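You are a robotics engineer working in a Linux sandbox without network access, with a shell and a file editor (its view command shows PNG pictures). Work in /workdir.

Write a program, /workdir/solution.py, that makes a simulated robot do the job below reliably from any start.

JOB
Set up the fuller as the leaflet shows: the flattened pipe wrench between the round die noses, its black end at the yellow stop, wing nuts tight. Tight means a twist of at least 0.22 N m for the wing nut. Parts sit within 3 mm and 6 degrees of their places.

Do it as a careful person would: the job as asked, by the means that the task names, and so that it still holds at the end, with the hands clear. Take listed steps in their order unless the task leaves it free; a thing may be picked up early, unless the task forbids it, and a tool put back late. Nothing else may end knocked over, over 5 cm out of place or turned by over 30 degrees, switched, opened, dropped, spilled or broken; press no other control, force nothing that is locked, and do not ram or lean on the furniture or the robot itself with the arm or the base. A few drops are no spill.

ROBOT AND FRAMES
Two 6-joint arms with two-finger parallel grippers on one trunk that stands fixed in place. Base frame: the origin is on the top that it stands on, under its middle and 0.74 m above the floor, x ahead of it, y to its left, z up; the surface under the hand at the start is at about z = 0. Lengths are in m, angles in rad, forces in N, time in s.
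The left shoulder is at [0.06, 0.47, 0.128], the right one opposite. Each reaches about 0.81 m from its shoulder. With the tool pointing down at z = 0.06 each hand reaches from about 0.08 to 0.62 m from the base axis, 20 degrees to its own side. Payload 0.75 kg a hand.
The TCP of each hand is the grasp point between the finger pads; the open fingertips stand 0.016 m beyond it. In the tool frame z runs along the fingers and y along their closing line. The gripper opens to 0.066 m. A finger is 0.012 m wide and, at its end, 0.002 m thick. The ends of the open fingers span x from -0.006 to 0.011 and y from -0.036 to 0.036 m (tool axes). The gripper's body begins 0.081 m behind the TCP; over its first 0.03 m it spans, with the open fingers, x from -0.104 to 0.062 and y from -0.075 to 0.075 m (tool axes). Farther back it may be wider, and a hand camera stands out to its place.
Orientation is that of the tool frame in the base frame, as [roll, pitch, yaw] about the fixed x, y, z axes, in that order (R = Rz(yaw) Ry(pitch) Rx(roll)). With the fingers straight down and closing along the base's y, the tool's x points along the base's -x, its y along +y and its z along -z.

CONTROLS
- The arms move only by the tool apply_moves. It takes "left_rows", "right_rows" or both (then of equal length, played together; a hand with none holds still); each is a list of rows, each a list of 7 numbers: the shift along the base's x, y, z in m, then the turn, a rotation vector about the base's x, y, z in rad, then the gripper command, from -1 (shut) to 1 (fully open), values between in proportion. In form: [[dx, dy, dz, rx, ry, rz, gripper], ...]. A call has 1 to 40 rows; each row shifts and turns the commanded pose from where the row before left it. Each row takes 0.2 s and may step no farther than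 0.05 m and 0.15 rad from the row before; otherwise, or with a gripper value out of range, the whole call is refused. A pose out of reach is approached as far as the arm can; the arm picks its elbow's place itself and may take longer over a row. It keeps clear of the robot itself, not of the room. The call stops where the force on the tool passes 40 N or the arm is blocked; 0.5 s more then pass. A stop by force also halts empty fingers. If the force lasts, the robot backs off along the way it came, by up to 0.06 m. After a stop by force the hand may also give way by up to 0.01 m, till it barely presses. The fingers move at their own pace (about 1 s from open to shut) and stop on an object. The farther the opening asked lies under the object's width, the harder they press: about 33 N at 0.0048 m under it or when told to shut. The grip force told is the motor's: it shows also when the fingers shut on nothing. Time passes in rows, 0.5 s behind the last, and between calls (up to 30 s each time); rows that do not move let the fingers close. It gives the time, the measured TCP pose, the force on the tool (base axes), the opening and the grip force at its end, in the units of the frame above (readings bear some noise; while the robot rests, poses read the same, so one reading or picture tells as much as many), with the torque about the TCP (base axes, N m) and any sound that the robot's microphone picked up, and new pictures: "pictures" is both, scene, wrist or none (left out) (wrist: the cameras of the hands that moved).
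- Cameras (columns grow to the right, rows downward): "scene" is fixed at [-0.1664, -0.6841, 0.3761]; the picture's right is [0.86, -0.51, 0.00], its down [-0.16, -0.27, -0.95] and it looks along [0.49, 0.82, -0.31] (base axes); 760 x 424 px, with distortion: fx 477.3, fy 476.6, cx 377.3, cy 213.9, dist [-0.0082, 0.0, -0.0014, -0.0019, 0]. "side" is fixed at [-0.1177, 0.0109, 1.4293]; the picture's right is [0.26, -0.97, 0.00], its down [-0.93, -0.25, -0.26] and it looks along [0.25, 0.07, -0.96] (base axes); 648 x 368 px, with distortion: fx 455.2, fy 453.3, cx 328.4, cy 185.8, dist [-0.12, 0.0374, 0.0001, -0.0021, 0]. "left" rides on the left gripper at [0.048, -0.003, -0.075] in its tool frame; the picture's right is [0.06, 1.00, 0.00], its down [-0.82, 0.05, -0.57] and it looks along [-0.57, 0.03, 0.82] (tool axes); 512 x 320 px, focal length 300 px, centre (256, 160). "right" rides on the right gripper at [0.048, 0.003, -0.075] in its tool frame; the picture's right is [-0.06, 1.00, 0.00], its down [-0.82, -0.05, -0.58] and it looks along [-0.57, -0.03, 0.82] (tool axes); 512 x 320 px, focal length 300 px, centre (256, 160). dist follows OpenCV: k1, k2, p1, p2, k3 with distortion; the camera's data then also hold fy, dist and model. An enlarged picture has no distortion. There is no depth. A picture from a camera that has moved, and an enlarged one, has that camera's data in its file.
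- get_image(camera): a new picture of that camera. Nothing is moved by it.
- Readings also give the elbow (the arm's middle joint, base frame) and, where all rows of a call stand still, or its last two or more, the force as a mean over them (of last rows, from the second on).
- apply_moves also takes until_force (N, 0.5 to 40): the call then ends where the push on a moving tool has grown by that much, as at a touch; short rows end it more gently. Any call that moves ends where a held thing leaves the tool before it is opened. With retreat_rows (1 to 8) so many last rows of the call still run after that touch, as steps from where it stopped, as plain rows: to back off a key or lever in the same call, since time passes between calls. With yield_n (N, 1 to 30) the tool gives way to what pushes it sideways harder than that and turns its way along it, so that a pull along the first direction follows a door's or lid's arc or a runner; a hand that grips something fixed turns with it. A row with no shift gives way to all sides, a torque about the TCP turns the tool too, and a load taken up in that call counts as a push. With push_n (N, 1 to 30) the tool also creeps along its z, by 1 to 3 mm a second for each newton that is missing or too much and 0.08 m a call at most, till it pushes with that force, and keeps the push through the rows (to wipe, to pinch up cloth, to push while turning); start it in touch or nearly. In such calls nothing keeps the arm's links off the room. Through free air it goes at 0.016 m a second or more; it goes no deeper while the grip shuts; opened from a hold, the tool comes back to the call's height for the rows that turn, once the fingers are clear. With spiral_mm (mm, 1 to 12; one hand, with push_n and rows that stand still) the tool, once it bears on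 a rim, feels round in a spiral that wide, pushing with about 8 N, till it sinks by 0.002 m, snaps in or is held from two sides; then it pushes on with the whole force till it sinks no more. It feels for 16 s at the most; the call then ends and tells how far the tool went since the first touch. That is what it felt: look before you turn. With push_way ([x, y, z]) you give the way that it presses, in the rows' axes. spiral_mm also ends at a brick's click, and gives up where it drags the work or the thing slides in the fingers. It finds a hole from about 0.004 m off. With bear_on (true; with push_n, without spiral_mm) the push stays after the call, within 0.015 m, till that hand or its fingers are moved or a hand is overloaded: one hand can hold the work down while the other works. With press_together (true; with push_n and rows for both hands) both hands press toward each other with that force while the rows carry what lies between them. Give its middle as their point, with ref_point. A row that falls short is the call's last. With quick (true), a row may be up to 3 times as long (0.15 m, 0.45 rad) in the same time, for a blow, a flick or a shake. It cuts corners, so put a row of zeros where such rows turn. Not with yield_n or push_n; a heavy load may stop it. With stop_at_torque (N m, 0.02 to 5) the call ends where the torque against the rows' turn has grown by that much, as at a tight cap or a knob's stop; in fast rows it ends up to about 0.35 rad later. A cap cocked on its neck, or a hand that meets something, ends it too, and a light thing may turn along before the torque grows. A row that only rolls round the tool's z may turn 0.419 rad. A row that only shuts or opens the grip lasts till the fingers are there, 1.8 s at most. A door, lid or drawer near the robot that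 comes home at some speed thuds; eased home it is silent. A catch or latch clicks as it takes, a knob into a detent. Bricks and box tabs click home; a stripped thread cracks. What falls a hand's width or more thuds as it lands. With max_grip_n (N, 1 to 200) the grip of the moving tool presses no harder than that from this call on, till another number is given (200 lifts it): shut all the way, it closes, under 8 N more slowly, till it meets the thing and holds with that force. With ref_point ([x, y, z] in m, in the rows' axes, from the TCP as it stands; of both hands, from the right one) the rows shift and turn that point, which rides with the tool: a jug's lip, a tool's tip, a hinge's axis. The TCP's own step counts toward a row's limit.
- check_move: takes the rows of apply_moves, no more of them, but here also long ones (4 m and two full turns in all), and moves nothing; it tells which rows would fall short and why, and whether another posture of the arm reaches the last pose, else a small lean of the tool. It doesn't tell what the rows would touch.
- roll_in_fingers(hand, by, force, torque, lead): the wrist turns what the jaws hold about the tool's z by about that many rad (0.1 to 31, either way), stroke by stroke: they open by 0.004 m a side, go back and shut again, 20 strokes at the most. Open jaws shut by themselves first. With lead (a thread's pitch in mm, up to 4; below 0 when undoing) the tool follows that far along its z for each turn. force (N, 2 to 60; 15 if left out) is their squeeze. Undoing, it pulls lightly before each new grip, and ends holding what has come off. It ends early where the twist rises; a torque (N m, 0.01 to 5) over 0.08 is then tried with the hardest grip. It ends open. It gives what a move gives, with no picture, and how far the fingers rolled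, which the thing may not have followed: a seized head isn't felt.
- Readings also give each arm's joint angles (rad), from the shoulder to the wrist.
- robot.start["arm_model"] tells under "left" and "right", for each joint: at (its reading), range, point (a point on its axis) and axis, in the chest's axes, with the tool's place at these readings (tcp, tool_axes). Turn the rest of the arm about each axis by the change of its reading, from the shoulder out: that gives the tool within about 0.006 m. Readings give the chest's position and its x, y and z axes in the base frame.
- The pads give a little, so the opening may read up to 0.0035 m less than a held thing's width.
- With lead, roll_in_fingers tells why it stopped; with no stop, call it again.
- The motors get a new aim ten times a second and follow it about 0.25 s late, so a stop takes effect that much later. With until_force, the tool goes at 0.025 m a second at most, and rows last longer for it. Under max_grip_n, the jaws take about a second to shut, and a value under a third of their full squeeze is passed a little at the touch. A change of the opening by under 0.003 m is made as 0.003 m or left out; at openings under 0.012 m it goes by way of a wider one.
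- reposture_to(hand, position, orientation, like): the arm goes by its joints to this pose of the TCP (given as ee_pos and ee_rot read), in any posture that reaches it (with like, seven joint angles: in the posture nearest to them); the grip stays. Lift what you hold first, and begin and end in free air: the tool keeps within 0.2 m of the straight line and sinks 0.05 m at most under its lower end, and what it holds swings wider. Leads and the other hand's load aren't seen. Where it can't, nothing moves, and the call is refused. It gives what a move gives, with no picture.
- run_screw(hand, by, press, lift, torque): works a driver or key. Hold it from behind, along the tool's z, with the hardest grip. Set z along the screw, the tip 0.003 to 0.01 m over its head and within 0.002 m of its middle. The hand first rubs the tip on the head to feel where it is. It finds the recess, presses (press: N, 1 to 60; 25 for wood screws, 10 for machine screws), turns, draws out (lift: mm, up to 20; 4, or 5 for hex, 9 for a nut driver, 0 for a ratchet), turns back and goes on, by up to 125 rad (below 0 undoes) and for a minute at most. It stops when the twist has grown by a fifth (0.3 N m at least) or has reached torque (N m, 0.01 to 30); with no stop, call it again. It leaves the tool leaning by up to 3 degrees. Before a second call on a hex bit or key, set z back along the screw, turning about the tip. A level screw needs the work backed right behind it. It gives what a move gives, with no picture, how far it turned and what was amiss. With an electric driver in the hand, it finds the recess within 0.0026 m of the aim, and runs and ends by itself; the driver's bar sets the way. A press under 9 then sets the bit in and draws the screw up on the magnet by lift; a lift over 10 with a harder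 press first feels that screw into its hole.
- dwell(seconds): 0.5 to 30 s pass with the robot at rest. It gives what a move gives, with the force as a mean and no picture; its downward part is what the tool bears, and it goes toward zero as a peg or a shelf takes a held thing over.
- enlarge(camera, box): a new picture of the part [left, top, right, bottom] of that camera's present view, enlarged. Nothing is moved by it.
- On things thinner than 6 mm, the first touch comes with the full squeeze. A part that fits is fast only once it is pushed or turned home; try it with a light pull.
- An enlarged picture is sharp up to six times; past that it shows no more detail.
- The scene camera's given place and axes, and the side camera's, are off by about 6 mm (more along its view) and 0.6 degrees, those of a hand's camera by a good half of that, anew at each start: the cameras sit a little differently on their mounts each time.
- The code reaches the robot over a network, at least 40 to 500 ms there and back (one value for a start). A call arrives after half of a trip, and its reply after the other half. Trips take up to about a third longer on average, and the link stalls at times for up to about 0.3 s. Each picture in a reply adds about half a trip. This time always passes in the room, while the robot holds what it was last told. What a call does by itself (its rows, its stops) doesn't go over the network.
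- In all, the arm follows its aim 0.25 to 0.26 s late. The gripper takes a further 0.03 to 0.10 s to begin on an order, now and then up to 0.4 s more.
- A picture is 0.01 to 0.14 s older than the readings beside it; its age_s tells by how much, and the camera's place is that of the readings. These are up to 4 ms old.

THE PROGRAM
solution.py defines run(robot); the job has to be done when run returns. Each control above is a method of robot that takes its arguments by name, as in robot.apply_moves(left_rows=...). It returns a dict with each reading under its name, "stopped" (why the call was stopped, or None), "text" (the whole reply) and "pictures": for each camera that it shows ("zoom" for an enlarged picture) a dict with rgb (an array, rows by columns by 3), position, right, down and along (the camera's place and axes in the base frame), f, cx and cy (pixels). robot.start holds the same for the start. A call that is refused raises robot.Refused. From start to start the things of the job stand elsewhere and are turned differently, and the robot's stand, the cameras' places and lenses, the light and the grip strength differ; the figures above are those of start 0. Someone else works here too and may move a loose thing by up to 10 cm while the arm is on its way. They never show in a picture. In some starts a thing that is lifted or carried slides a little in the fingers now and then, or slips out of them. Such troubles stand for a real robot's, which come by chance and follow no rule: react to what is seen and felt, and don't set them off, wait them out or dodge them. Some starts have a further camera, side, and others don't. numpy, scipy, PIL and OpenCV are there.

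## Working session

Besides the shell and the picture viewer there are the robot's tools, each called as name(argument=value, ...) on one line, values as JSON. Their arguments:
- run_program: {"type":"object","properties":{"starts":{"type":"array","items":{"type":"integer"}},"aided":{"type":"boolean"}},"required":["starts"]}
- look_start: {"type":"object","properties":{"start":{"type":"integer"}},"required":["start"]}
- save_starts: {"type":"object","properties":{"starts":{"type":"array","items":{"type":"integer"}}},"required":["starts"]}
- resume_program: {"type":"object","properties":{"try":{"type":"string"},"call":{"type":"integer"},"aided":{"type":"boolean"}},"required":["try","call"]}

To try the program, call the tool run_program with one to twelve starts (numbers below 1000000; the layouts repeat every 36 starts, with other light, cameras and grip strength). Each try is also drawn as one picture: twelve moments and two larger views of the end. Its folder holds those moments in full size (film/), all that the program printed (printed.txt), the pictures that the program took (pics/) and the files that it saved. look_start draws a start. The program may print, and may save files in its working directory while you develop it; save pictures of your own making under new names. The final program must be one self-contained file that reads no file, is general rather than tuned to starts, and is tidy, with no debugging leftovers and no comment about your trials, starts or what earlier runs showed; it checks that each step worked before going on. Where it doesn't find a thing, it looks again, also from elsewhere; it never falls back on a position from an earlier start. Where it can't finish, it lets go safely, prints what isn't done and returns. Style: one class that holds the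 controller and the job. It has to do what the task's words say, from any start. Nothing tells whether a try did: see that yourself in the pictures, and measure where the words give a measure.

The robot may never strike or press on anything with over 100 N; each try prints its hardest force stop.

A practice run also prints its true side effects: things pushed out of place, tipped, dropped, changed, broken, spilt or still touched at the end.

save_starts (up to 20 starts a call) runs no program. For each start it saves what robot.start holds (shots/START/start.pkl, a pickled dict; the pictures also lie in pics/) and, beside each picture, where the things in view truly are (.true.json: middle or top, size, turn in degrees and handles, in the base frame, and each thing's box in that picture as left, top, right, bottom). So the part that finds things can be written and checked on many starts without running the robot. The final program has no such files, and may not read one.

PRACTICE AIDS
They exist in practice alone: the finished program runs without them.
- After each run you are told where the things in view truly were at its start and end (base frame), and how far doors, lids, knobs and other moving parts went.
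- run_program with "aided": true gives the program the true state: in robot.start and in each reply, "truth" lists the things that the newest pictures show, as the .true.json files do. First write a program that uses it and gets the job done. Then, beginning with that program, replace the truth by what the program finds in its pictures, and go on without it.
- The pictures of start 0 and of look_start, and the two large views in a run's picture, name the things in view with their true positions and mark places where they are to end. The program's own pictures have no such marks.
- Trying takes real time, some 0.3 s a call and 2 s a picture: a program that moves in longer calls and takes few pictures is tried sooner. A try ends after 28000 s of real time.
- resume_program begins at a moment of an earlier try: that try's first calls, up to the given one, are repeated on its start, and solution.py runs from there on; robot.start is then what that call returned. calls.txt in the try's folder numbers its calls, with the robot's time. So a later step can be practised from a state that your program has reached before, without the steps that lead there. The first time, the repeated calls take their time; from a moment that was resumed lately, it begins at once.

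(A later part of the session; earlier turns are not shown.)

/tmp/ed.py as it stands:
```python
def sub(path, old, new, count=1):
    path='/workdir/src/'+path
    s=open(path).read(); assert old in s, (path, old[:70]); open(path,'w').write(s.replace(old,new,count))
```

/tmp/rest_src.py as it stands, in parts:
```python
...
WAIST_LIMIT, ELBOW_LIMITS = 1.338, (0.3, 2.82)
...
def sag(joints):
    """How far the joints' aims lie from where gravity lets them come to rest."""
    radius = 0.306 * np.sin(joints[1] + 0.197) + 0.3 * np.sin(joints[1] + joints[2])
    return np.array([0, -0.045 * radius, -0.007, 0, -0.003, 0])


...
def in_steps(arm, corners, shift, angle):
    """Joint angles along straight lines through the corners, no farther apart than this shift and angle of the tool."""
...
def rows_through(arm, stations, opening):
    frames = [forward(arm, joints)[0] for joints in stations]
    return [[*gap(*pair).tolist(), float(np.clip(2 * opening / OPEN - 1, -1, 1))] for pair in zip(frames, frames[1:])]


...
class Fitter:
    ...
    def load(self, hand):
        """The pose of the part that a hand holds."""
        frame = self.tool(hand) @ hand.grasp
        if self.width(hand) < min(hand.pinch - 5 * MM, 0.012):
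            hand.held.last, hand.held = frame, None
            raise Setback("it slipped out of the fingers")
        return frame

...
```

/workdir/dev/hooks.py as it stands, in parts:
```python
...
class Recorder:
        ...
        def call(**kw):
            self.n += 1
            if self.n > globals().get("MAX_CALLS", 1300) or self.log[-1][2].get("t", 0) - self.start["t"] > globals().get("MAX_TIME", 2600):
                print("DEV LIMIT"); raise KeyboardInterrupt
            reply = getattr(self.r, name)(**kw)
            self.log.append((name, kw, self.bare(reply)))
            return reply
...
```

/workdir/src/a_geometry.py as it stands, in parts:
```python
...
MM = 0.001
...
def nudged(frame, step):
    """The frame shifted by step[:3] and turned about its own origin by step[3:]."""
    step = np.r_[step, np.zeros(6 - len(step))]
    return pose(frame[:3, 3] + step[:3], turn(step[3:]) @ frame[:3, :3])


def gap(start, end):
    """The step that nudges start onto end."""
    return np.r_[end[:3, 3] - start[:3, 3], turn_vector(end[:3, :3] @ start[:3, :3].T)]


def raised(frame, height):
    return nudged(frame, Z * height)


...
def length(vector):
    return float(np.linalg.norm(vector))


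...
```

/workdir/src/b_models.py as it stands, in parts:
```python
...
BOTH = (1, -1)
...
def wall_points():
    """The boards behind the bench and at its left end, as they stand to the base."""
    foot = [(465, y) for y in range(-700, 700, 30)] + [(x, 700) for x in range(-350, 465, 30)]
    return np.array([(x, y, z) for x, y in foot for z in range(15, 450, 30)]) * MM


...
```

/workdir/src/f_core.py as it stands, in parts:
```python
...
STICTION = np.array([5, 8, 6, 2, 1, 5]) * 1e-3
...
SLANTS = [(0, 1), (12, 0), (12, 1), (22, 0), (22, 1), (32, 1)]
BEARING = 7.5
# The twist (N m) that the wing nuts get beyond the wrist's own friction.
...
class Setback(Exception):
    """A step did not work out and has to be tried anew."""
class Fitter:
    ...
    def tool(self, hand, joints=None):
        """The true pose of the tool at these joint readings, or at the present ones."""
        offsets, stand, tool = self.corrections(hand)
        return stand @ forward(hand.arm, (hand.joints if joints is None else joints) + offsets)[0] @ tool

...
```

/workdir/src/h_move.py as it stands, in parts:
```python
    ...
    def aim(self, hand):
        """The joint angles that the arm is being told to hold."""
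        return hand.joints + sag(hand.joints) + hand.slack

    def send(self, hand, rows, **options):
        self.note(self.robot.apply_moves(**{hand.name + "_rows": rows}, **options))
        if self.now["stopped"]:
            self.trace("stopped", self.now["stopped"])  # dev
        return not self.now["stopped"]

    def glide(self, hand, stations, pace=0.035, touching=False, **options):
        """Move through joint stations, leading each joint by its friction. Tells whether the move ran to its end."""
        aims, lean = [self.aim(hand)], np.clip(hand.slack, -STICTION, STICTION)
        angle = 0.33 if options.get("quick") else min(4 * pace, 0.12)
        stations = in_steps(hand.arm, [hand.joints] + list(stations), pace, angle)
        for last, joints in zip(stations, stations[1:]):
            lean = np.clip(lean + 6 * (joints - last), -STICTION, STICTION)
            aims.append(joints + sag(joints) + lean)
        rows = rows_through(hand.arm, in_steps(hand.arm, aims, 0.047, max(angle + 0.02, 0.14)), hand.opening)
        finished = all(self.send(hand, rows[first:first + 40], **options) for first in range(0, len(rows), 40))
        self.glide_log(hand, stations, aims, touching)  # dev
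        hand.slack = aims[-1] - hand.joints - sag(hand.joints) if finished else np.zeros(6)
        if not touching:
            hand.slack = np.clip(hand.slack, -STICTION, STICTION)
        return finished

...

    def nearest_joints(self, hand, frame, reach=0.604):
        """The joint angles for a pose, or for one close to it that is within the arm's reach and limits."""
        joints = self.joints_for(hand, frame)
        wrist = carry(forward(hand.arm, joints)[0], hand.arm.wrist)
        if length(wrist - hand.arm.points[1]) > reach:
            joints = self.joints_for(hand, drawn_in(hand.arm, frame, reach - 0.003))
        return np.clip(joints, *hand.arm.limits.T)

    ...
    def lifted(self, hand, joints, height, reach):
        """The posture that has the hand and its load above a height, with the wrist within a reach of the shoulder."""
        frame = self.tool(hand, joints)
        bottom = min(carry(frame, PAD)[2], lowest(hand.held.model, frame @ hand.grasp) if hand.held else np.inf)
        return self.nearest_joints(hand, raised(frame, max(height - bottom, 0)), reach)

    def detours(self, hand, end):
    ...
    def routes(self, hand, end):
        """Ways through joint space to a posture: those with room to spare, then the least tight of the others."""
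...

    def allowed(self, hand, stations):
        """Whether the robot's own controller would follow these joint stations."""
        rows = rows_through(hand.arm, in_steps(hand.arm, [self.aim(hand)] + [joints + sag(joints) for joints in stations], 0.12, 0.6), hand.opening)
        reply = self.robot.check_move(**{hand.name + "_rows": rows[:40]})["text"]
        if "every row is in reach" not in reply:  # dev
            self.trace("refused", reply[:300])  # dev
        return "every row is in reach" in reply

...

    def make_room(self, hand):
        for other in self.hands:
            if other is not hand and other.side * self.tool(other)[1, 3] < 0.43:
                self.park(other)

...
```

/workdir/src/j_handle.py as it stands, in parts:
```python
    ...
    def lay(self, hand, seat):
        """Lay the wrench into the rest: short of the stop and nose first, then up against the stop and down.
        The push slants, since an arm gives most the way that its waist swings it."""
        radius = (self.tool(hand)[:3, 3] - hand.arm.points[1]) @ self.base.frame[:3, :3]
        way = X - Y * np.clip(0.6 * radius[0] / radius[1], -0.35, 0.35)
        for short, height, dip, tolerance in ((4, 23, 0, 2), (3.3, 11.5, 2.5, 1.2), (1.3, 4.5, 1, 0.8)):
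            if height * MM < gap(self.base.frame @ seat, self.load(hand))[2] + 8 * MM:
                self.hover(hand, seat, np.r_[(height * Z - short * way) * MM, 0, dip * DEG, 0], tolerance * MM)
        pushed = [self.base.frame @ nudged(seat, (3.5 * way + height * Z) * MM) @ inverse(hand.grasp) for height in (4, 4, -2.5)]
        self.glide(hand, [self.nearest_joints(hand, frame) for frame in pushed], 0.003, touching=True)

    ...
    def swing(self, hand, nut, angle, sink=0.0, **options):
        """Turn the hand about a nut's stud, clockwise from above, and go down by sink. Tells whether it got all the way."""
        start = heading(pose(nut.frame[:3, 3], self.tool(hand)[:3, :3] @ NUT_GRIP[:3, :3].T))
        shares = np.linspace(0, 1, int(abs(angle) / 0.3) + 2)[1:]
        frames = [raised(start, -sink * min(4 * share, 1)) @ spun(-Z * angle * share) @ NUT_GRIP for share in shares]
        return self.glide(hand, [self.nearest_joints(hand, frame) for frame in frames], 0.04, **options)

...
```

View /tmp/s.jpg

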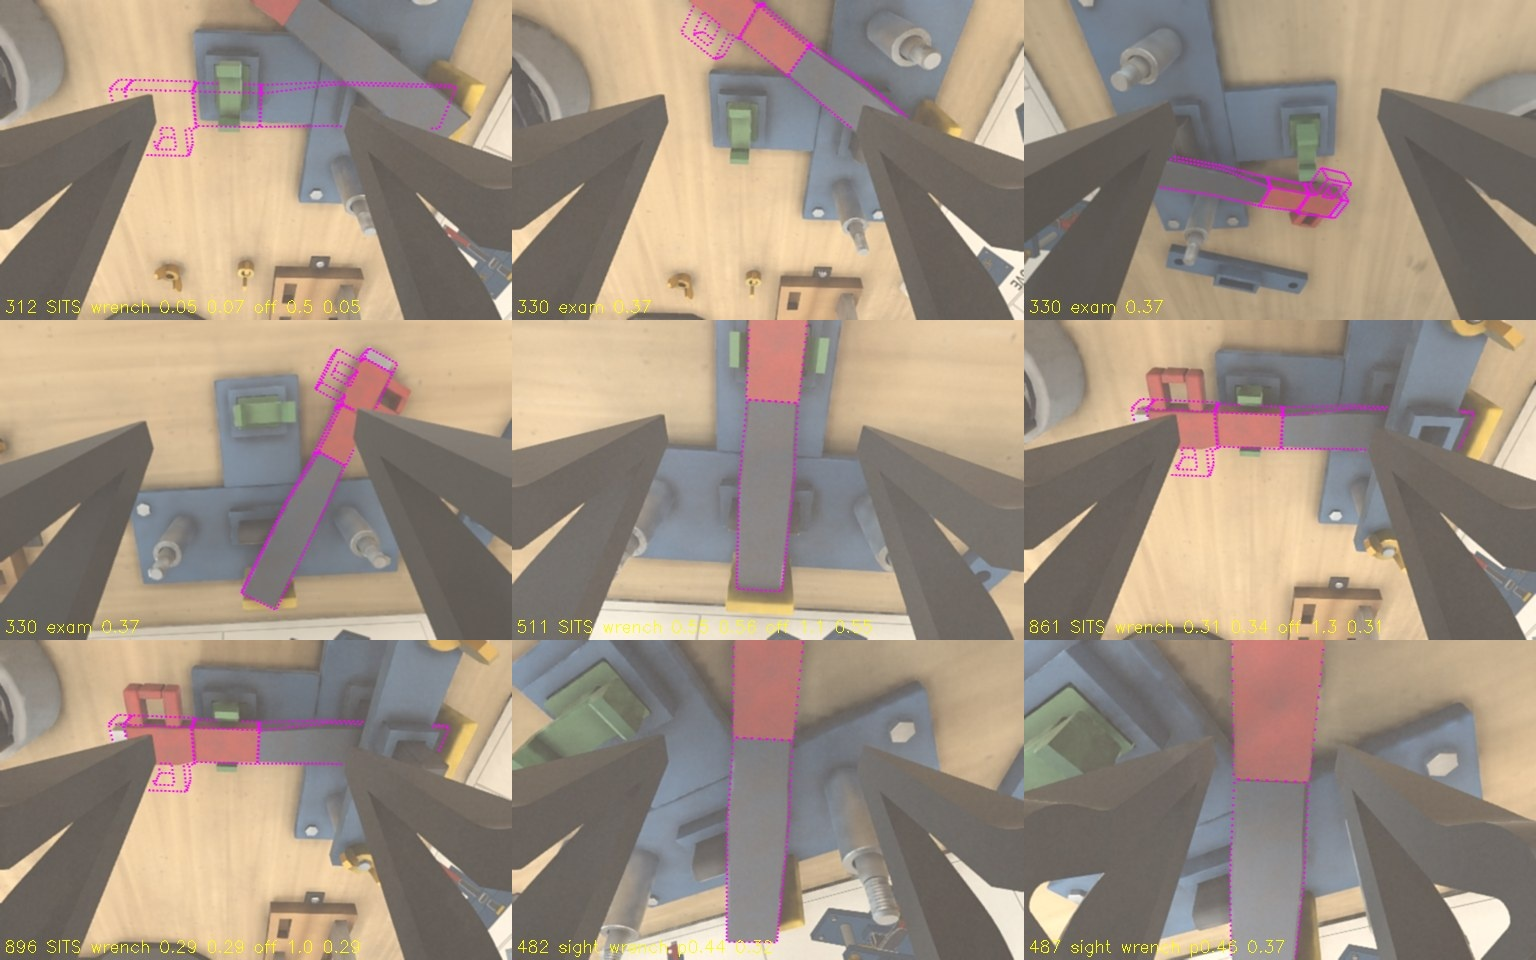

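```bash
cd /workdir; python3 - <<'E'
import pickle,numpy as np
L=pickle.load(open('runs/034_start75/log.pkl','rb'))
for n in (248,249,250,252): print(n,L[n][0],L[n][2]['text'][:420].replace('\n',' | '),'\n')
print([k for k in L[249][2]])
np.set_printoptions(precision=3,suppress=True,linewidth=200)
print(np.array(L[248][1]['right_rows'])[:8]); print(np.array(L[249][1]['right_rows'])[:12])
import glob,re,collections
C=collections.Counter()
for f in glob.glob('runs/030_*/log.pkl')+['runs/034_start75/log.pkl','runs/034_start80/log.pkl']:
    for i,(nm,kw,r) in enumerate(pickle.load(open(f,'rb'))):
        if nm=='apply_moves':
            t=r['text'].split('\n')[0]; t=re.sub(r'[\d.]+','#',t)[:150]; C[t]+=1
for t,c in C.most_common(12): print(c,t)
E
```

```text
248 check_move every row is in reach 

249 apply_moves t: 376.7 | left_ee_pos: [0.2674, 0.4725, 0.2525] | left_ee_rot: [-3.046, -0.033, -1.859] | left_ft_force: [0.1, 0.6, 0.6] | left_moment: [-0.01, 0.0, 0.01] | left_width: 0.0659 | left_grip_force: 0.2 | left_joint angles: [-0.075, -0.552, 0.0, 2.0, 0.066, 1.614, 1.215] | left_elbow: [-0.046, 0.4621, 0.4149] | right_ee_pos: [-0.0625, -0.3016, 0.1505] | right_ee_rot: [2.826, 1.232, 0.016] | right_ft_force: [0.4, -0.1, -5.5] | right_moment: [0. 

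250 apply_moves t: 381.7 | left_ee_pos: [0.2673, 0.4725, 0.2525] | left_ee_rot: [-3.046, -0.033, -1.859] | left_ft_force: [0.9, 0.2, -0.8] | left_moment: [0.0, -0.01, -0.02] | left_width: 0.0659 | left_grip_force: 0.1 | left_joint angles: [-0.075, -0.552, 0.0, 2.0, 0.066, 1.614, 1.215] | left_elbow: [-0.046, 0.4621, 0.4149] | right_ee_pos: [0.0253, -0.1218, 0.047] | right_ee_rot: [2.967, 1.353, -0.934] | right_ft_force: [-1.9, -1.4, 12.6] | right_moment: [ 

252 apply_moves t: 390.2 | left_ee_pos: [0.2673, 0.4726, 0.2525] | left_ee_rot: [-3.046, -0.033, -1.857] | left_ft_force: [-0.8, -0.2, 0.3] | left_moment: [0.0, 0.0, 0.0] | left_width: 0.0659 | left_grip_force: 0.1 | left_joint angles: [-0.077, -0.552, 0.0, 2.0, 0.066, 1.614, 1.215] | left_elbow: [-0.046, 0.4621, 0.4149] | right_ee_pos: [0.0961, -0.0344, 0.0385] | right_ee_rot: [-2.588, 0.372, 0.735] | right_ft_force: [1.2, 1.8, 2.5] | right_moment: [-0.02 

['stopped', 'text', 't', 'left_ee_pos', 'left_ee_rot', 'left_ft_force', 'left_moment', 'left_width', 'left_grip_force', 'left_joint angles', 'left_elbow', 'right_ee_pos', 'right_ee_rot', 'right_ft_force', 'right_moment', 'right_width', 'right_grip_force', 'right_joint angles', 'right_elbow', 'right hand out of reach, approached as far as the arm can', "right joints allow a turn about the tool's z of", 'chest position', 'chest axes', 'pictures']
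[[-0.001  0.011  0.067 -0.003  0.02  -0.022 -1.   ]
 [-0.001 -0.014  0.068 -0.003 -0.001  0.02  -1.   ]
 [ 0.     0.     0.     0.     0.     0.    -1.   ]
 [ 0.014  0.022 -0.017 -0.42  -0.313 -0.246 -1.   ]
 [ 0.017  0.024 -0.015 -0.38  -0.283 -0.323 -1.   ]
 [ 0.021  0.025 -0.012 -0.33  -0.246 -0.39  -1.   ]
 [ 0.024  0.027 -0.008 -0.271 -0.203 -0.448 -1.   ]
 [ 0.026  0.028 -0.004 -0.206 -0.156 -0.493 -1.   ]]
[[-0.     0.008  0.027  0.001  0.008 -0.016 -1.   ]
 [-0.     0.003  0.028  0.001  0.007 -0.006 -1.   ]
 [-0.    -0.001  0.028  0.001  0.005  0.001 -1.   ]
 [-0.    -0.005  0.028  0.     0.001  0.008 -1.   ]
 [-0.    -0.009  0.027  0.    -0.005  0.014 -1.   ]
 [ 0.     0.     0.     0.     0.     0.    -1.   ]
 [ 0.004  0.006 -0.007 -0.103 -0.068 -0.047 -1.   ]
 [ 0.003  0.005 -0.004 -0.087 -0.066 -0.051 -1.   ]
 [ 0.003  0.005 -0.004 -0.086 -0.065 -0.053 -1.   ]
 [ 0.003  0.005 -0.004 -0.084 -0.063 -0.054 -1.   ]
 [ 0.003  0.005 -0.003 -0.083 -0.062 -0.057 -1.   ]
 [ 0.003  0.005 -0.003 -0.081 -0.061 -0.06  -1.   ]]
6016 t: #
```

```bash
cd /workdir; python3 - <<'E'
import pickle,numpy as np,glob,re,collections
L=pickle.load(open('runs/034_start75/log.pkl','rb'))
for n in (249,250,252): print(n,[l for l in L[n][2]['text'].split('\n') if 'reach' in l or 'short' in l])
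C=collections.Counter(); EX=[]
for f in sorted(glob.glob('runs/030_*/log.pkl'))+['runs/034_start75/log.pkl','runs/034_start80/log.pkl']:
    for i,(nm,kw,r) in enumerate(pickle.load(open(f,'rb'))):
        if nm=='apply_moves':
            for k in r:
                if not re.match(r'(left|right)_|chest|t$|text|stopped|pictures',k):
                    C[re.sub('left|right','*',k)]+=1
                    if 'out of reach' in k: EX.append((f[5:17],i,len(kw.get('left_rows') or kw.get('right_rows')),str(r[k])[:150]))
for t,c in C.most_common(12): print(c,t)
for e in EX[:40]: print(e)
E
```

```text
249 ["right hand out of reach, approached as far as the arm can: row 3 (row 3: the arm would meet the robot's body; short by 0.006 m and 0.0 rad)"]
250 []
252 []
6016 * joints allow a turn about the tool's z of
676 stops so far
39 the * tool went since the first touch
11 * hand out of reach, approached as far as the arm can
1 heard
1 the * wrist leant on something, up to 6 N
('030_start102', 58, 4, "row 4 (row 4: the arm would meet the robot's body; short by 0.005 m and 0.0 rad)")
('030_start102', 218, 33, "row 2 (row 2: the arm would meet the robot's body; short by 0.023 m and 0.017 rad)")
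('030_start74/', 524, 3, "row 3 (row 3: the arm would meet the robot's body; short by 0.011 m and 0.0 rad)")
('030_start74/', 525, 2, "row 1 (row 1: the arm would meet the robot's body; short by 0.006 m and 0.0 rad)")
('030_start74/', 526, 2, "row 1 (row 1: the arm would meet the robot's body; short by 0.006 m and 0.0 rad)")
('030_start74/', 527, 2, "row 1 (row 1: the arm would meet the robot's body; short by 0.006 m and 0.0 rad)")
('030_start74/', 529, 1, "row 1 (row 1: the arm would meet the robot's body; short by 0.012 m and 0.0 rad)")
('030_start74/', 530, 1, "row 1 (row 1: the arm would meet the robot's body; short by 0.011 m and 0.0 rad)")
('030_start74/', 531, 1, "row 1 (row 1: the arm would meet the robot's body; short by 0.012 m and 0.0 rad)")
('030_start74/', 532, 1, "row 1 (row 1: the arm would meet the robot's body; short by 0.011 m and 0.0 rad)")
('034_start75/', 249, 40, "row 3 (row 3: the arm would meet the robot's body; short by 0.006 m and 0.0 rad)")
```

```bash
cd /workdir; python3 - <<'E'
exec(open('/tmp/ed.py').read())
s=open('/workdir/src/h_move.py').read()
a=s.index("    def glide(self"); b=s.index("    def nearest_joints(")
s=s[:a]+'''    def aims(self, hand, stations, pace, quick=False):
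        """The joint angles to ask for, row by row, so that the arm goes through these stations: each joint is led by its friction."""
        aims, lead = [self.aim(hand)], np.clip(hand.slack, -STICTION, STICTION)
        angle = 0.33 if quick else min(4 * pace, 0.12)
        stations = in_steps(hand.arm, [hand.joints] + list(stations), pace, angle)
        for last, joints in zip(stations, stations[1:]):
            lead = np.clip(lead + 6 * (joints - last), -STICTION, STICTION)
            aims.append(joints + sag(joints) + lead)
        return in_steps(hand.arm, aims, 0.047, max(angle + 0.02, 0.14))

    def glide(self, hand, stations, pace=TRAVEL_PACE, touching=False, **options):
        """Move through joint stations. Tells whether the arm kept up with them to the end."""
        aims = self.aims(hand, stations, pace, options.get("quick"))
        calls = [aims[first:first + 41] for first in range(0, len(aims) - 1, 40)]
        finished = all(self.send(hand, rows_through(hand.arm, call, hand.opening), **options) and abs(call[-1] - hand.joints).max() < 0.25 for call in calls)
        hand.slack = aims[-1] - hand.joints - sag(hand.joints) if finished else np.zeros(6)
        if not touching:
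            hand.slack = np.clip(hand.slack, -STICTION, STICTION)
        return finished

    def sweep(self, hand, frames, pace, **options):
        """Move the tool through poses that lie close together, or as near to them as the arm reaches without winding a joint round."""
        stations = np.unwrap([hand.joints] + [self.nearest_joints(hand, frame) for frame in frames], axis=0)[1:]
        return self.glide(hand, np.clip(stations, *hand.arm.limits.T), pace, **options)

    def line(self, hand, target, pace=0.012, **options):
        start = self.tool(hand)
        step = gap(start, target)
        shares = np.linspace(0, 1, int(max(length(step[:3]) / pace, length(step[3:]) / 0.1)) + 2)[1:]
        return self.sweep(hand, [nudged(start, share * step) for share in shares], 1.2 * pace, **options)

'''+s[b:]
a=s.index("    def allowed(self"); b=s.index("    def make_room(")
s=s[:a]+'''    def in_reach(self, hand, aims):
        """Whether the robot's own controller would follow these aims, or the first 40 of them."""
        reply = self.robot.check_move(**{hand.name + "_rows": rows_through(hand.arm, aims[:41], hand.opening)})["text"]
        if "every row is in reach" not in reply:  # dev
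            self.trace("refused", reply[:300])  # dev
        return "every row is in reach" in reply

    def allowed(self, hand, corners):
        return self.in_reach(hand, in_steps(hand.arm, [self.aim(hand)] + [joints + sag(joints) for joints in corners], 0.12, 0.6))

    def travel(self, hand, end):
        """Go to a posture through free air. A way that grazes what the controller allows is the last resort, and is gone bit by bit."""
        grazing = []
        for corners in itertools.islice(self.routes(hand, end), 6):
            if self.allowed(hand, corners):
                stations = [hand.joints]
                for corner in corners:
                    stations += [corner, corner] if length(corner - stations[-1]) > 0.01 else []
                stations = stations[1:-1] + [end]
                if self.in_reach(hand, self.aims(hand, stations, TRAVEL_PACE)):
                    bits = [stations]
                    break
                grazing = grazing or [[joints] for joints in in_steps(hand.arm, [hand.joints] + corners, 0.06, 0.4)[1:]]
        else:
            bits = grazing
        if not bits or not all(self.glide(hand, bit) for bit in bits):
            raise Setback("the way there is blocked")

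'''+s[b:]
open('/workdir/src/h_move.py','w').write(s)
sub('h_move.py', """        return self.nearest_joints(hand, raised(frame, max(height - bottom, 0)), reach)
""", """        joints = self.nearest_joints(hand, raised(frame, max(height - bottom, 0)), reach)
        return np.r_[np.clip(joints[0], 0.03 - WAIST_LIMIT, WAIST_LIMIT - 0.03), joints[1:]] if height else joints
""")
sub('h_move.py', '''"""The posture that has the hand and its load above a height, with the wrist within a reach of the shoulder."""''',
 '''"""The posture that has the hand and its load above a height, the wrist within a reach of the shoulder, and the waist off its limit."""''')
sub('f_core.py', "BEARING = 7.5", "BEARING, TRAVEL_PACE = 7.5, 0.035")
sub('j_handle.py', "self.glide(hand, [self.nearest_joints(hand, frame) for frame in pushed], 0.003, touching=True)", "self.sweep(hand, pushed, 0.003, touching=True)")
sub('j_handle.py', "return self.glide(hand, [self.nearest_joints(hand, frame) for frame in frames], 0.04, **options)", "return self.sweep(hand, frames, 0.04, **options)")
sub('b_models.py', '''    """The boards behind the bench and at its left end, as they stand to the base."""
    foot = [(465, y) for y in range(-700, 700, 30)] + [(x, 700) for x in range(-350, 465, 30)]
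    return np.array([(x, y, z) for x, y in foot for z in range(15, 450, 30)]) * MM''',
'''    """The boards behind the bench and at its left end, and the odds and ends in its back corners, as they stand to the base."""
    foot = [(465, y) for y in range(-700, 700, 30)] + [(x, 700) for x in range(-350, 465, 30)]
    corners = [(x, side * y, z) for x in range(285, 465, 30) for y in range(430, 640, 30) for side in BOTH for z in (15, 45)]
    return np.array([(x, y, z) for x, y in foot for z in range(15, 450, 30)] + corners) * MM''')
E
sed -i '/Fitter.glide_log/d' dev/hooks.py; python3 dev/build.py; grep -n "glide_log" src/*.py
```

```text
1864 lines
```

run_program(starts=[75,111,147,116])

```text
start 75: the program ran to its end; ended at 1748 s after 1148 calls; force stops 0; side effects: none; picture: runs/035_start75/film.png
truly, at the start (base frame, m): short round-nosed die middle [0.25, -0.3, 0.021], turned -90.0 degrees; stock rest middle [0.163, 0.035, 0.023], turned -9.0 degrees; flattened pipe wrench middle [0.081, 0.245, 0.008], turned 21.0 degrees; die guide middle [0.269, 0.189, 0.013], turned -23.0 degrees; long round-nosed die middle [0.32, -0.38, 0.036], turned -90.0 degrees; spacer sleeve middle [-0.06, -0.34, 0.027], turned -139.0 degrees; spacer sleeve middle [0.186, -0.08, 0.027], turned 62.0 degrees; wing nut middle [0.098, -0.276, 0.012], turned -54.0 degrees; wing nut middle [0.193, -0.265, 0.012], turned -95.0 degrees; long flat die middle [0.32, -0.3, 0.036], turned -90.0 degrees; short flat die middle [0.25, -0.38, 0.021], turned -90.0 degrees; work gloves middle [0.611, 0.467, 0.013], turned -90.0 degrees; chain middle [0.61, -0.545, 0.025], turned -90.0 degrees; leaflet middle [0.492, -0.07, 0.133], turned -90.0 degrees
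truly, at the end (base frame, m): short round-nosed die middle [0.28, -0.02, 0.029], turned -90.0 degrees; stock rest middle [0.18, -0.021, 0.035], turned -90.0 degrees; flattened pipe wrench middle [0.216, -0.032, 0.054], turned -91.0 degrees; die guide middle [0.279, -0.02, 0.079], turned 90.0 degrees; long round-nosed die middle [0.28, -0.02, 0.085], turned -90.0 degrees; spacer sleeve middle [0.28, 0.054, 0.039], turned -89.0 degrees; spacer sleeve middle [0.28, -0.096, 0.039], turned 18.0 degrees; wing nut middle [0.28, 0.055, 0.09], turned 145.0 degrees; wing nut middle [0.28, -0.095, 0.09], turned 147.0 degrees; short flat die middle [0.25, -0.38, 0.021], turned -90.0 degrees; long flat die middle [0.32, -0.3, 0.036], turned -90.0 degrees; work gloves middle [0.611, 0.467, 0.013], turned -90.0 degrees; chain middle [0.61, -0.545, 0.025], turned -90.0 degrees

start 111: the program ran to its end; ended at 2274 s after 1300 calls; force stops 0; side effects: none; picture: runs/035_start111/film.png
truly, at the start (base frame, m): short round-nosed die middle [0.25, -0.3, 0.021], turned -90.0 degrees; stock rest middle [0.163, 0.035, 0.023], turned -9.0 degrees; flattened pipe wrench middle [0.081, 0.245, 0.008], turned 21.0 degrees; die guide middle [0.269, 0.189, 0.013], turned -23.0 degrees; long round-nosed die middle [0.32, -0.38, 0.036], turned -90.0 degrees; spacer sleeve middle [-0.06, -0.34, 0.027], turned -139.0 degrees; spacer sleeve middle [0.186, -0.08, 0.027], turned 62.0 degrees; wing nut middle [0.098, -0.276, 0.012], turned -54.0 degrees; wing nut middle [0.193, -0.265, 0.012], turned -95.0 degrees; short flat die middle [0.25, -0.38, 0.021], turned -90.0 degrees; long flat die middle [0.32, -0.3, 0.036], turned -90.0 degrees; work gloves middle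 [0.611, 0.467, 0.013], turned -90.0 degrees
truly, at the end (base frame, m): short round-nosed die middle [0.28, -0.02, 0.029], turned -90.0 degrees; stock rest middle [0.18, -0.02, 0.035], turned -90.0 degrees; flattened pipe wrench middle [0.217, -0.03, 0.054], turned -90.0 degrees; die guide middle [0.269, 0.189, 0.013], turned -23.0 degrees; long round-nosed die middle [0.32, -0.38, 0.036], turned -90.0 degrees; spacer sleeve middle [-0.1, -0.328, 0.011], turned -105.0 degrees; spacer sleeve middle [0.28, -0.095, 0.039], turned 17.0 degrees; wing nut middle [0.098, -0.276, 0.012], turned -54.0 degrees; wing nut middle [0.193, -0.265, 0.012], turned -95.0 degrees; work gloves middle [0.611, 0.467, 0.013], turned -90.0 degrees; short flat die middle [0.25, -0.38, 0.021], turned -90.0 degrees; long flat die middle [0.32, -0.3, 0.036], turned -90.0 degrees; chain middle [0.61, -0.545, 0.025], turned -90.0 degrees
DEV LIMIT

start 147: the program ran to its end; ended at 1893 s after 1300 calls; force stops 0; side effects: none; picture: runs/035_start147/film.png
truly, at the start (base frame, m): short round-nosed die middle [0.25, -0.3, 0.021], turned -90.0 degrees; stock rest middle [0.163, 0.035, 0.023], turned -9.0 degrees; flattened pipe wrench middle [0.081, 0.245, 0.008], turned 21.0 degrees; die guide middle [0.269, 0.189, 0.013], turned -23.0 degrees; long round-nosed die middle [0.32, -0.38, 0.036], turned -90.0 degrees; spacer sleeve middle [-0.06, -0.34, 0.027], turned -139.0 degrees; spacer sleeve middle [0.186, -0.08, 0.027], turned 62.0 degrees; wing nut middle [0.098, -0.276, 0.012], turned -54.0 degrees; wing nut middle [0.193, -0.265, 0.012], turned -94.0 degrees; short flat die middle [0.25, -0.38, 0.021], turned -90.0 degrees; long flat die middle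 [0.32, -0.3, 0.036], turned -90.0 degrees; work gloves middle [0.611, 0.467, 0.013], turned -90.0 degrees; chain middle [0.61, -0.545, 0.025], turned -90.0 degrees
truly, at the end (base frame, m): short round-nosed die middle [0.28, -0.02, 0.029], turned -90.0 degrees; stock rest middle [0.18, -0.02, 0.035], turned -90.0 degrees; flattened pipe wrench middle [0.216, -0.031, 0.054], turned -90.0 degrees; die guide middle [0.28, -0.019, 0.079], turned 90.0 degrees; long round-nosed die middle [0.32, -0.38, 0.036], turned -90.0 degrees; spacer sleeve middle [0.281, 0.055, 0.039], turned -121.0 degrees; spacer sleeve middle [0.279, -0.095, 0.039], turned 16.0 degrees; wing nut middle [0.133, -0.354, 0.012], turned -49.0 degrees; wing nut middle [0.28, -0.095, 0.09], turned 148.0 degrees; short flat die middle [0.25, -0.38, 0.021], turned -90.0 degrees; long flat die middle [0.32, -0.3, 0.036], turned -90.0 degrees; leaflet middle [0.492, -0.07, 0.133], turned -90.0 degrees; work gloves middle [0.611, 0.467, 0.013], turned -90.0 degrees
DEV LIMIT

start 116: the program ran to its end; ended at 1033 s after 747 calls; force stops 0; side effects: none; picture: runs/035_start116/film.png
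truly, at the start (base frame, m): short round-nosed die middle [0.3, -0.2, 0.021], turned -90.0 degrees; stock rest middle [0.167, 0.177, 0.023], turned -89.0 degrees; flattened pipe wrench middle [0.215, 0.487, 0.008], turned -22.0 degrees; die guide middle [0.416, 0.265, 0.013], turned -84.0 degrees; long round-nosed die middle [0.37, -0.28, 0.036], turned -90.0 degrees; spacer sleeve middle [0.112, -0.021, 0.027], turned 91.0 degrees; spacer sleeve middle [0.255, 0.191, 0.027], turned -177.0 degrees; wing nut middle [0.101, -0.126, 0.012], turned -165.0 degrees; wing nut middle [0.228, -0.238, 0.012], turned -66.0 degrees; long flat die middle [0.37, -0.2, 0.036], turned -90.0 degrees; short flat die middle [0.3, -0.28, 0.021], turned -90.0 degrees; leaflet middle [0.676, 0.16, 0.133], turned -93.0 degrees
truly, at the end (base frame, m): short round-nosed die middle [0.33, 0.08, 0.029], turned -90.0 degrees; stock rest middle [0.23, 0.08, 0.035], turned -90.0 degrees; flattened pipe wrench middle [0.267, 0.069, 0.054], turned -90.0 degrees; die guide middle [0.33, 0.079, 0.079], turned -90.0 degrees; long round-nosed die middle [0.33, 0.079, 0.085], turned -90.0 degrees; spacer sleeve middle [0.33, 0.004, 0.039], turned 150.0 degrees; spacer sleeve middle [0.33, 0.155, 0.039], turned -161.0 degrees; wing nut middle [0.33, 0.155, 0.09], turned 147.0 degrees; wing nut middle [0.33, 0.005, 0.09], turned -32.0 degrees; short flat die middle [0.3, -0.28, 0.021], turned -90.0 degrees; long flat die middle [0.37, -0.2, 0.036], turned -90.0 degrees
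```

```bash
cd /workdir; for s in 75 111 147; do echo == $s; grep -E "LEG|SETBACK|stopped|examine|tight route|END|grip sleeve" runs/035_start$s/trace.txt | grep -v "torque grew" | awk '$1>170' | cut -c1-150 | head -42; done
```

```text
== 75
220 364s examine [(0.26, [552, 590, 11], [-1.0, 0.0, -0.0], 0), (0.23, [279, 632, 11], [1.0, 0.1, 0.0], 0), (0.23, [532, 548, 30], [0.9, -0.0, 0.5], 2
232 391s examine [(0.26, [426, 635, 10], [0.8, 0.0, 0.5], 1), (0.25, [474, 634, 11], [-1.0, 0.0, 0.0], 0), (0.19, [89, 631, 11], [-1.0, 0.0, 0.0], 0)]
244 415s examine [(0.2, [556, 472, 18], [-0.0, 0.0, 1.0], 18), (0.2, [543, 398, 11], [-1.0, 0.0, -0.0], 0), (0.19, [578, 586, 0], [-0.0, -0.0, 1.0], 0
246 415s LEG short die right 0.74 True 44.00 10.00 start 0.57 lean 0 
278 467s LEG stock rest left 1.18 True 42.00 10.00 start 0.33 lean 0 
304 509s stopped stopped in row 5 (left hand): it sank and bears again, or is held from two sides; the commanded pose is now the measured one
323 514s LEG wrench left 11.46 False 24.00 0.00 start 5.28 lean 12 
336 534s tight route 1.32
348 550s LEG wrench left 1.63 True 24.00 10.00 start 0.29 lean 0 
420 657s examine [(0.35, [-64, -338, 0], [-0.0, -0.0, 1.0], 0)]
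432 671s examine [(0.24, [389, -271, 11], [0.9, 0.0, 0.5], 1), (0.08, [549, -275, 30], [-1.0, 0.0, 0.0], 19)]
481 744s examine [(0.29, [530, 544, 11], [-1.0, 0.0, -0.0], 0), (0.21, [642, 536, 11], [-1.0, -0.0, 0.0], 0), (0.18, [636, 547, 17], [0.5, 0.1, 0.8], 
493 770s examine [(0.23, [607, 416, 31], [0.4, -0.1, 0.9], 27), (0.22, [550, 596, 11], [-1.0, 0.0, 0.0], 0), (0.21, [615, 419, 16], [0.8, 0.0, 0.5], 7
505 797s examine [(0.25, [530, 511, 36], [0.9, -0.0, 0.4], 26), (0.24, [551, 592, 11], [-1.0, -0.0, 0.0], 0), (0.17, [541, 585, 11], [-1.0, -0.0, -0.0
549 872s examine [(0.23, [118, -295, 11], [-1.0, 0.0, -0.0], 0), (0.12, [141, -515, 37], [0.9, 0.0, 0.5], 27)]
561 889s examine [(0.48, [-64, -340, 0], [0.0, 0.0, 1.0], 0), (0.11, [-59, -342, 64], [0.6, 0.0, -0.8], 13)]
578 889s LEG sleeve right 0.01 True 22.00 0.00 start 0.01 lean 0 
590 956s grip sleeve [ 0.6  0.1  0.9  1.4 -1.5  3. ] 20.70 22.00
628 981s LEG sleeve right 38.30 False 22.00 20.00 start 26.74 lean -22 
628 981s tight route 0.92
644 1041s grip sleeve [ 0.2 -0.1 -4.8 -1.9 -1.4  0.5] 19.90 22.00
646 1043s tight route 1.95
663 1103s LEG sleeve left 6.38 True 22.00 50.00 start 3.53 lean 0 
673 1115s grip sleeve [ 0.  -0.9  0.9  0.3  9.4  1.9] 20.70 22.00
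694 1145s tight route 0.60
700 1155s LEG guide left 0.08 True 55.60 0.00 start 0.02 lean 0 
816 1238s LEG wing nut right 0.51 True 20.40 0.00 start 0.47 lean 0 
955 1444s LEG wing nut right 1.58 True 20.40 10.00 start 0.69 lean 0 
959 1451s SETBACK it is not where it was
972 1466s examine [(0.59, [118, -339, 0], [0.0, -0.0, 1.0], 0)]
981 1466s LEG wing nut right 8.12 True 44.00 30.00 start 3.87 lean 0 
992 1495s tight route 1.20
1107 1696s LEG long die right 0.05 True 44.00 0.00 start 0.00 lean 0 
1148 1748s END cpu 924.21
== 111
210 327s LEG sleeve right 0.01 True 22.00 0.00 start 0.01 lean 0 
221 342s grip sleeve [-0.3 -0.4 -0.5  0.2  2.9 -2.3] 20.90 22.00
267 368s LEG sleeve right 38.44 False 22.00 20.00 start 26.96 lean -22 
267 368s tight route 0.99
283 435s grip sleeve [ 0.9  0.8 -6.3 -5.7 -3.5 -3.2] 0.00 22.00
284 437s SETBACK the fingers did not close on it
285 438s tight route 1.77
289 447s examine [(0.61, [-77, -335, 11], [-1.0, 0.0, -0.0], 0), (0.54, [-158, -296, 11], [-1.0, -0.0, 0.0], 0), (0.4, [-99, -330, 10], [0.9, 0.0, 0.4
289 447s SETBACK no hand can take it
338 548s examine [(0.24, [594, 419, 11], [-1.0, -0.0, 0.0], 0), (0.21, [601, 540, 11], [-1.0, 0.0, 0.0], 0), (0.19, [581, 573, 57], [0.8, 0.0, -0.5], 
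416 693s examine [(0.21, [121, -311, 34], [0.9, 0.0, -0.4], 0), (0.16, [382, -413, 11], [1.0, 0.0, 0.0], 0), (0.16, [-4, -570, 30], [-1.0, 0.0, 0.0], 
428 712s examine [(0.65, [-78, -336, 11], [1.0, 0.0, -0.0], 0), (0.51, [-117, -148, 39], [0.9, -0.0, -0.5], 2), (0.4, [-157, -138, 11], [-1.0, 0.0, -0
428 712s SETBACK no hand can take it
508 871s examine [(0.19, [316, -156, 11], [-1.0, -0.0, -0.0], 0), (0.18, [345, -132, 14], [-1.0, 0.0, 0.0], 3), (0.16, [266, -164, 48], [0.9, 0.1, -0.
520 894s examine [(0.28, [149, -27, 44], [0.8, 0.0, -0.5], 6), (0.2, [226, -139, 11], [-1.0, 0.0, 0.0], 0), (0.2, [203, -318, 53], [0.5, -0.0, -0.9], 
535 922s examine [(0.25, [-168, -119, 11], [-1.0, -0.0, 0.1], 0), (0.19, [-169, -129, 9], [0.9, -0.0, 0.5], 0), (0.17, [201, 147, 32], [-1.0, -0.0, 0.
578 994s examine [(0.23, [-55, -540, 11], [-1.0, -0.0, -0.0], 0), (0.23, [405, -272, 14], [1.0, 0.0, -0.1], 0), (0.15, [397, -411, 11], [-1.0, 0.0, -0
602 1016s examine [(0.28, [434, -287, 39], [0.8, 0.1, -0.6], 0), (0.24, [405, -276, 17], [-1.0, -0.0, 0.0], 7)]
651 1092s examine [(0.23, [551, 539, 11], [-1.0, -0.0, 0.0], 0), (0.22, [602, 594, 11], [-1.0, -0.0, -0.0], 0), (0.2, [588, 418, 24], [1.0, -0.0, -0.1
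663 1123s examine [(0.21, [449, 619, 30], [0.9, 0.0, 0.5], 20), (0.2, [533, 443, 11], [-1.0, 0.0, 0.0], 0), (0.2, [448, 622, 11], [-1.0, -0.0, -0.0], 
675 1151s examine [(0.44, [243, 640, 0], [-0.0, -0.0, 1.0], 0), (0.39, [251, 619, 20], [0.0, -0.1, 1.0], 20), (0.29, [553, 589, 11], [-1.0, -0.0, -0.0
675 1151s SETBACK it is nowhere to be seen
719 1226s examine [(0.32, [408, -277, 16], [1.0, -0.0, 0.0], 5), (0.16, [591, -364, 0], [-0.0, -0.0, 1.0], 0), (0.13, [602, -392, 11], [-1.0, 0.0, 0.0
734 1252s examine [(0.22, [569, 381, 11], [-1.0, 0.0, -0.0], 0), (0.2, [550, 550, 11], [-1.0, -0.0, 0.0], 0), (0.2, [593, 381, 11], [-1.0, -0.0, -0.0]
848 1449s examine [(0.22, [557, 456, 11], [-1.0, 0.0, 0.0], 0), (0.22, [628, 476, 11], [-1.0, 0.0, 0.0], 0), (0.21, [415, 614, 11], [-1.0, 0.0, -0.0],
860 1476s examine [(0.23, [604, 414, 42], [0.9, 0.0, -0.5], 7), (0.22, [538, 408, 11], [-1.0, -0.0, -0.0], 0), (0.22, [593, 404, 37], [0.9, 0.1, -0.5]
872 1503s examine [(0.18, [610, 392, 7], [0.5, 0.1, 0.8], 1), (0.17, [630, 398, 11], [-1.0, -0.0, 0.0], 0), (0.16, [638, 556, 11], [-1.0, 0.0, -0.0], 
872 1503s SETBACK no hand can take it
884 1547s examine [(0.3, [388, -278, 27], [-1.0, -0.0, -0.1], 12), (0.17, [344, -340, 11], [-1.0, 0.0, -0.0], 0), (0.17, [590, -421, 0], [-0.0, -0.0, 
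896 1567s examine [(0.31, [585, -519, 11], [-1.0, -0.0, -0.0], 0), (0.3, [551, -493, 35], [0.9, 0.0, -0.5], 0), (0.27, [416, -285, 19], [0.9, -0.0, 0.
908 1592s examine []
1020 1781s examine [(0.26, [442, -664, 14], [0.9, 0.0, 0.5], 5), (0.22, [437, -311, 43], [0.9, 0.0, -0.4], 10), (0.21, [407, -283, 19], [1.0, 0.0, 0.0
1032 1801s examine [(0.27, [639, -577, 11], [-1.0, -0.0, 0.0], 0), (0.23, [606, -580, 28], [0.9, 0.0, 0.5], 18), (0.22, [538, -577, 61], [0.8, -0.0, -
1078 1872s examine [(0.26, [615, 354, 11], [-1.0, -0.0, 0.0], 0), (0.22, [637, 590, 11], [-1.0, 0.0, 0.0], 0), (0.21, [565, 531, 11], [-1.0, 0.0, 0.0]
1090 1894s examine [(0.22, [529, 526, 11], [-1.0, 0.0, -0.0], 0), (0.19, [594, 414, 10], [0.9, -0.0, 0.4], 0), (0.19, [569, 564, 45], [0.8, 0.1, -0.6]
1102 1920s examine [(0.25, [551, 606, 11], [-1.0, 0.0, -0.0], 0), (0.22, [540, 530, 11], [-1.0, -0.0, 0.0], 0), (0.19, [522, 537, 11], [-1.0, -0.0, 0.
1102 1920s SETBACK no hand can take it
1114 1963s examine [(0.38, [405, -276, 15], [1.0, 0.0, 0.0], 3), (0.12, [361, -339, 11], [-1.0, -0.0, -0.0], 0), (0.11, [398, -311, 49], [0.9, -0.0, -
1228 2152s examine [(0.26, [-54, -538, 11], [-1.0, -0.0, -0.0], 0), (0.2, [-5, -568, 30], [-1.0, 0.0, 0.1], 19), (0.19, [128, -296, 11], [-1.0, 0.0, 0
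1252 2174s examine [(0.57, [-130, -322, 11], [-1.0, -0.0, -0.0], 0), (0.44, [-143, -162, 11], [0.8, -0.0, 0.6], 2), (0.42, [-121, -133, 35], [0.9, -0.
1252 2174s SETBACK no hand can take it
1301 2274s END cpu 1291.79
== 147
193 327s LEG stock rest left 1.14 True 42.00 10.00 start 0.28 lean 0 
238 364s LEG wrench left 10.67 False 24.00 0.00 start 4.82 lean 12 
250 384s tight route 1.37
261 400s LEG wrench left 1.46 True 24.00 10.00 start 0.45 lean 0 
344 497s LEG sleeve right 0.01 True 22.00 0.00 start 0.01 lean 0 
355 512s grip sleeve [-0.6  0.7  0.8 -1.6  2.4 -3.1] 20.70 22.00
419 536s LEG sleeve right 7.36 True 22.00 50.00 start 3.57 lean 0 
429 592s SETBACK it has moved
471 594s SETBACK no hand can take it
484 642s examine [(0.22, [530, -566, 40], [0.9, 0.0, -0.4], 6), (0.17, [572, -553, 17], [1.0, 0.0, -0.1], 2)]
496 657s examine [(0.27, [355, -668, 11], [-1.0, -0.0, 0.0], 0), (0.27, [561, -316, 36], [0.9, 0.0, -0.5], 0), (0.17, [585, -235, 15], [-1.0, -0.0, 0.
508 670s examine [(0.03, [593, -601, 11], [-1.0, -0.0, 0.0], 0), (0.0, [534, -573, 63], [0.9, -0.0, -0.4], 29)]
551 734s examine [(0.27, [464, -276, 15], [-1.0, -0.0, -0.0], 3)]
563 755s examine [(0.32, [256, -658, 17], [1.0, -0.0, -0.1], 0), (0.21, [-1, -339, 11], [-1.0, 0.0, -0.0], 0), (0.2, [16, -327, 58], [0.5, 0.1, -0.9],
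575 775s examine [(0.24, [-58, -536, 11], [-1.0, -0.0, -0.0], 0), (0.22, [-13, -569, 28], [-1.0, -0.0, -0.0], 16), (0.19, [72, -318, 11], [-1.0, -0.0,
621 852s examine [(0.29, [556, 528, 11], [-1.0, -0.0, 0.0], 0), (0.29, [550, 606, 11], [-1.0, 0.0, -0.0], 0), (0.23, [581, 584, 11], [-1.0, 0.0, -0.0]
633 882s examine [(0.25, [531, 529, 11], [-1.0, -0.0, 0.0], 0), (0.25, [410, 640, 11], [-1.0, -0.0, 0.0], 0), (0.23, [555, 529, 11], [-1.0, -0.0, -0.0
645 906s examine [(0.31, [556, 537, 11], [-1.0, -0.0, -0.0], 0), (0.25, [577, 540, 30], [-1.0, 0.1, -0.1], 14), (0.25, [600, 612, 11], [-1.0, -0.0, -0
680 973s examine [(0.3, [-64, -339, 0], [0.0, 0.0, 1.0], 0)]
729 1043s examine [(0.29, [517, 552, 53], [0.5, -0.0, -0.9], 0), (0.27, [549, 523, 37], [-1.0, -0.1, 0.1], 26), (0.26, [539, 527, 11], [-1.0, -0.0, 0.
741 1067s examine [(0.21, [171, 636, 11], [-1.0, 0.0, -0.0], 0), (0.17, [173, 638, 5], [-0.0, 0.0, 1.0], 5), (0.15, [135, 617, 34], [-1.0, 0.0, -0.1],
749 1090s examine [(0.18, [272, 614, 38], [-1.0, -0.0, -0.0], 26), (0.11, [230, 619, 11], [-1.0, 0.0, -0.0], 0), (0.1, [240, 574, 11], [-1.0, 0.0, 0.0
768 1090s LEG sleeve right 37.68 False 22.00 20.00 start 25.13 lean -12 
768 1090s tight route 0.85
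784 1162s grip sleeve [  0.7   0.3 -13.5   7.6  -1.4   9. ] 0.00 22.00
785 1163s SETBACK the fingers did not close on it
787 1166s tight route 1.58
791 1175s examine [(0.38, [-63, -339, 0], [0.0, -0.0, 1.0], 0)]
837 1242s examine [(0.23, [465, -281, 19], [-1.0, -0.0, -0.1], 3), (0.23, [396, -269, 7], [0.5, 0.0, 0.8], 1), (0.17, [533, -279, 35], [0.9, 0.0, -0.5
849 1265s examine [(0.38, [28, -311, 16], [0.8, 0.1, 0.6], 8), (0.3, [208, -666, 13], [1.0, 0.0, -0.0], 0), (0.26, [-17, -264, 11], [-1.0, 0.0, 0.0], 
898 1343s examine [(0.27, [555, 553, 11], [-1.0, 0.0, -0.0], 0), (0.26, [578, 532, 29], [-1.0, -0.0, -0.0], 17), (0.25, [587, 607, 11], [-1.0, -0.0, 0
948 1406s LEG sleeve right 46.43 False 22.00 20.00 start 30.87 lean -22 
948 1406s tight route 0.79
959 1472s grip sleeve [ 0.6 -0.6 -0.1 -3.   3.  -7. ] 20.70 22.00
961 1474s tight route 1.82
977 1535s LEG sleeve left 6.38 True 22.00 50.00 start 3.53 lean 0 
987 1550s grip sleeve [ 1.  -0.4  0.8 -1.1 11.  -0.6] 20.70 22.00
1002 1576s stopped stopped in row 5 (left hand): it sank and bears again, or is held from two sides; the commanded pose is now the measured one
1008 1584s tight route 0.38
1014 1593s LEG guide left 0.08 True 55.60 0.00 start 0.02 lean 0 
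1118 1650s LEG wing nut right 0.54 True 20.40 0.00 start 0.49 lean 0 
1260 1858s LEG wing nut right 1.55 True 20.40 10.00 start 0.65 lean 0 
```

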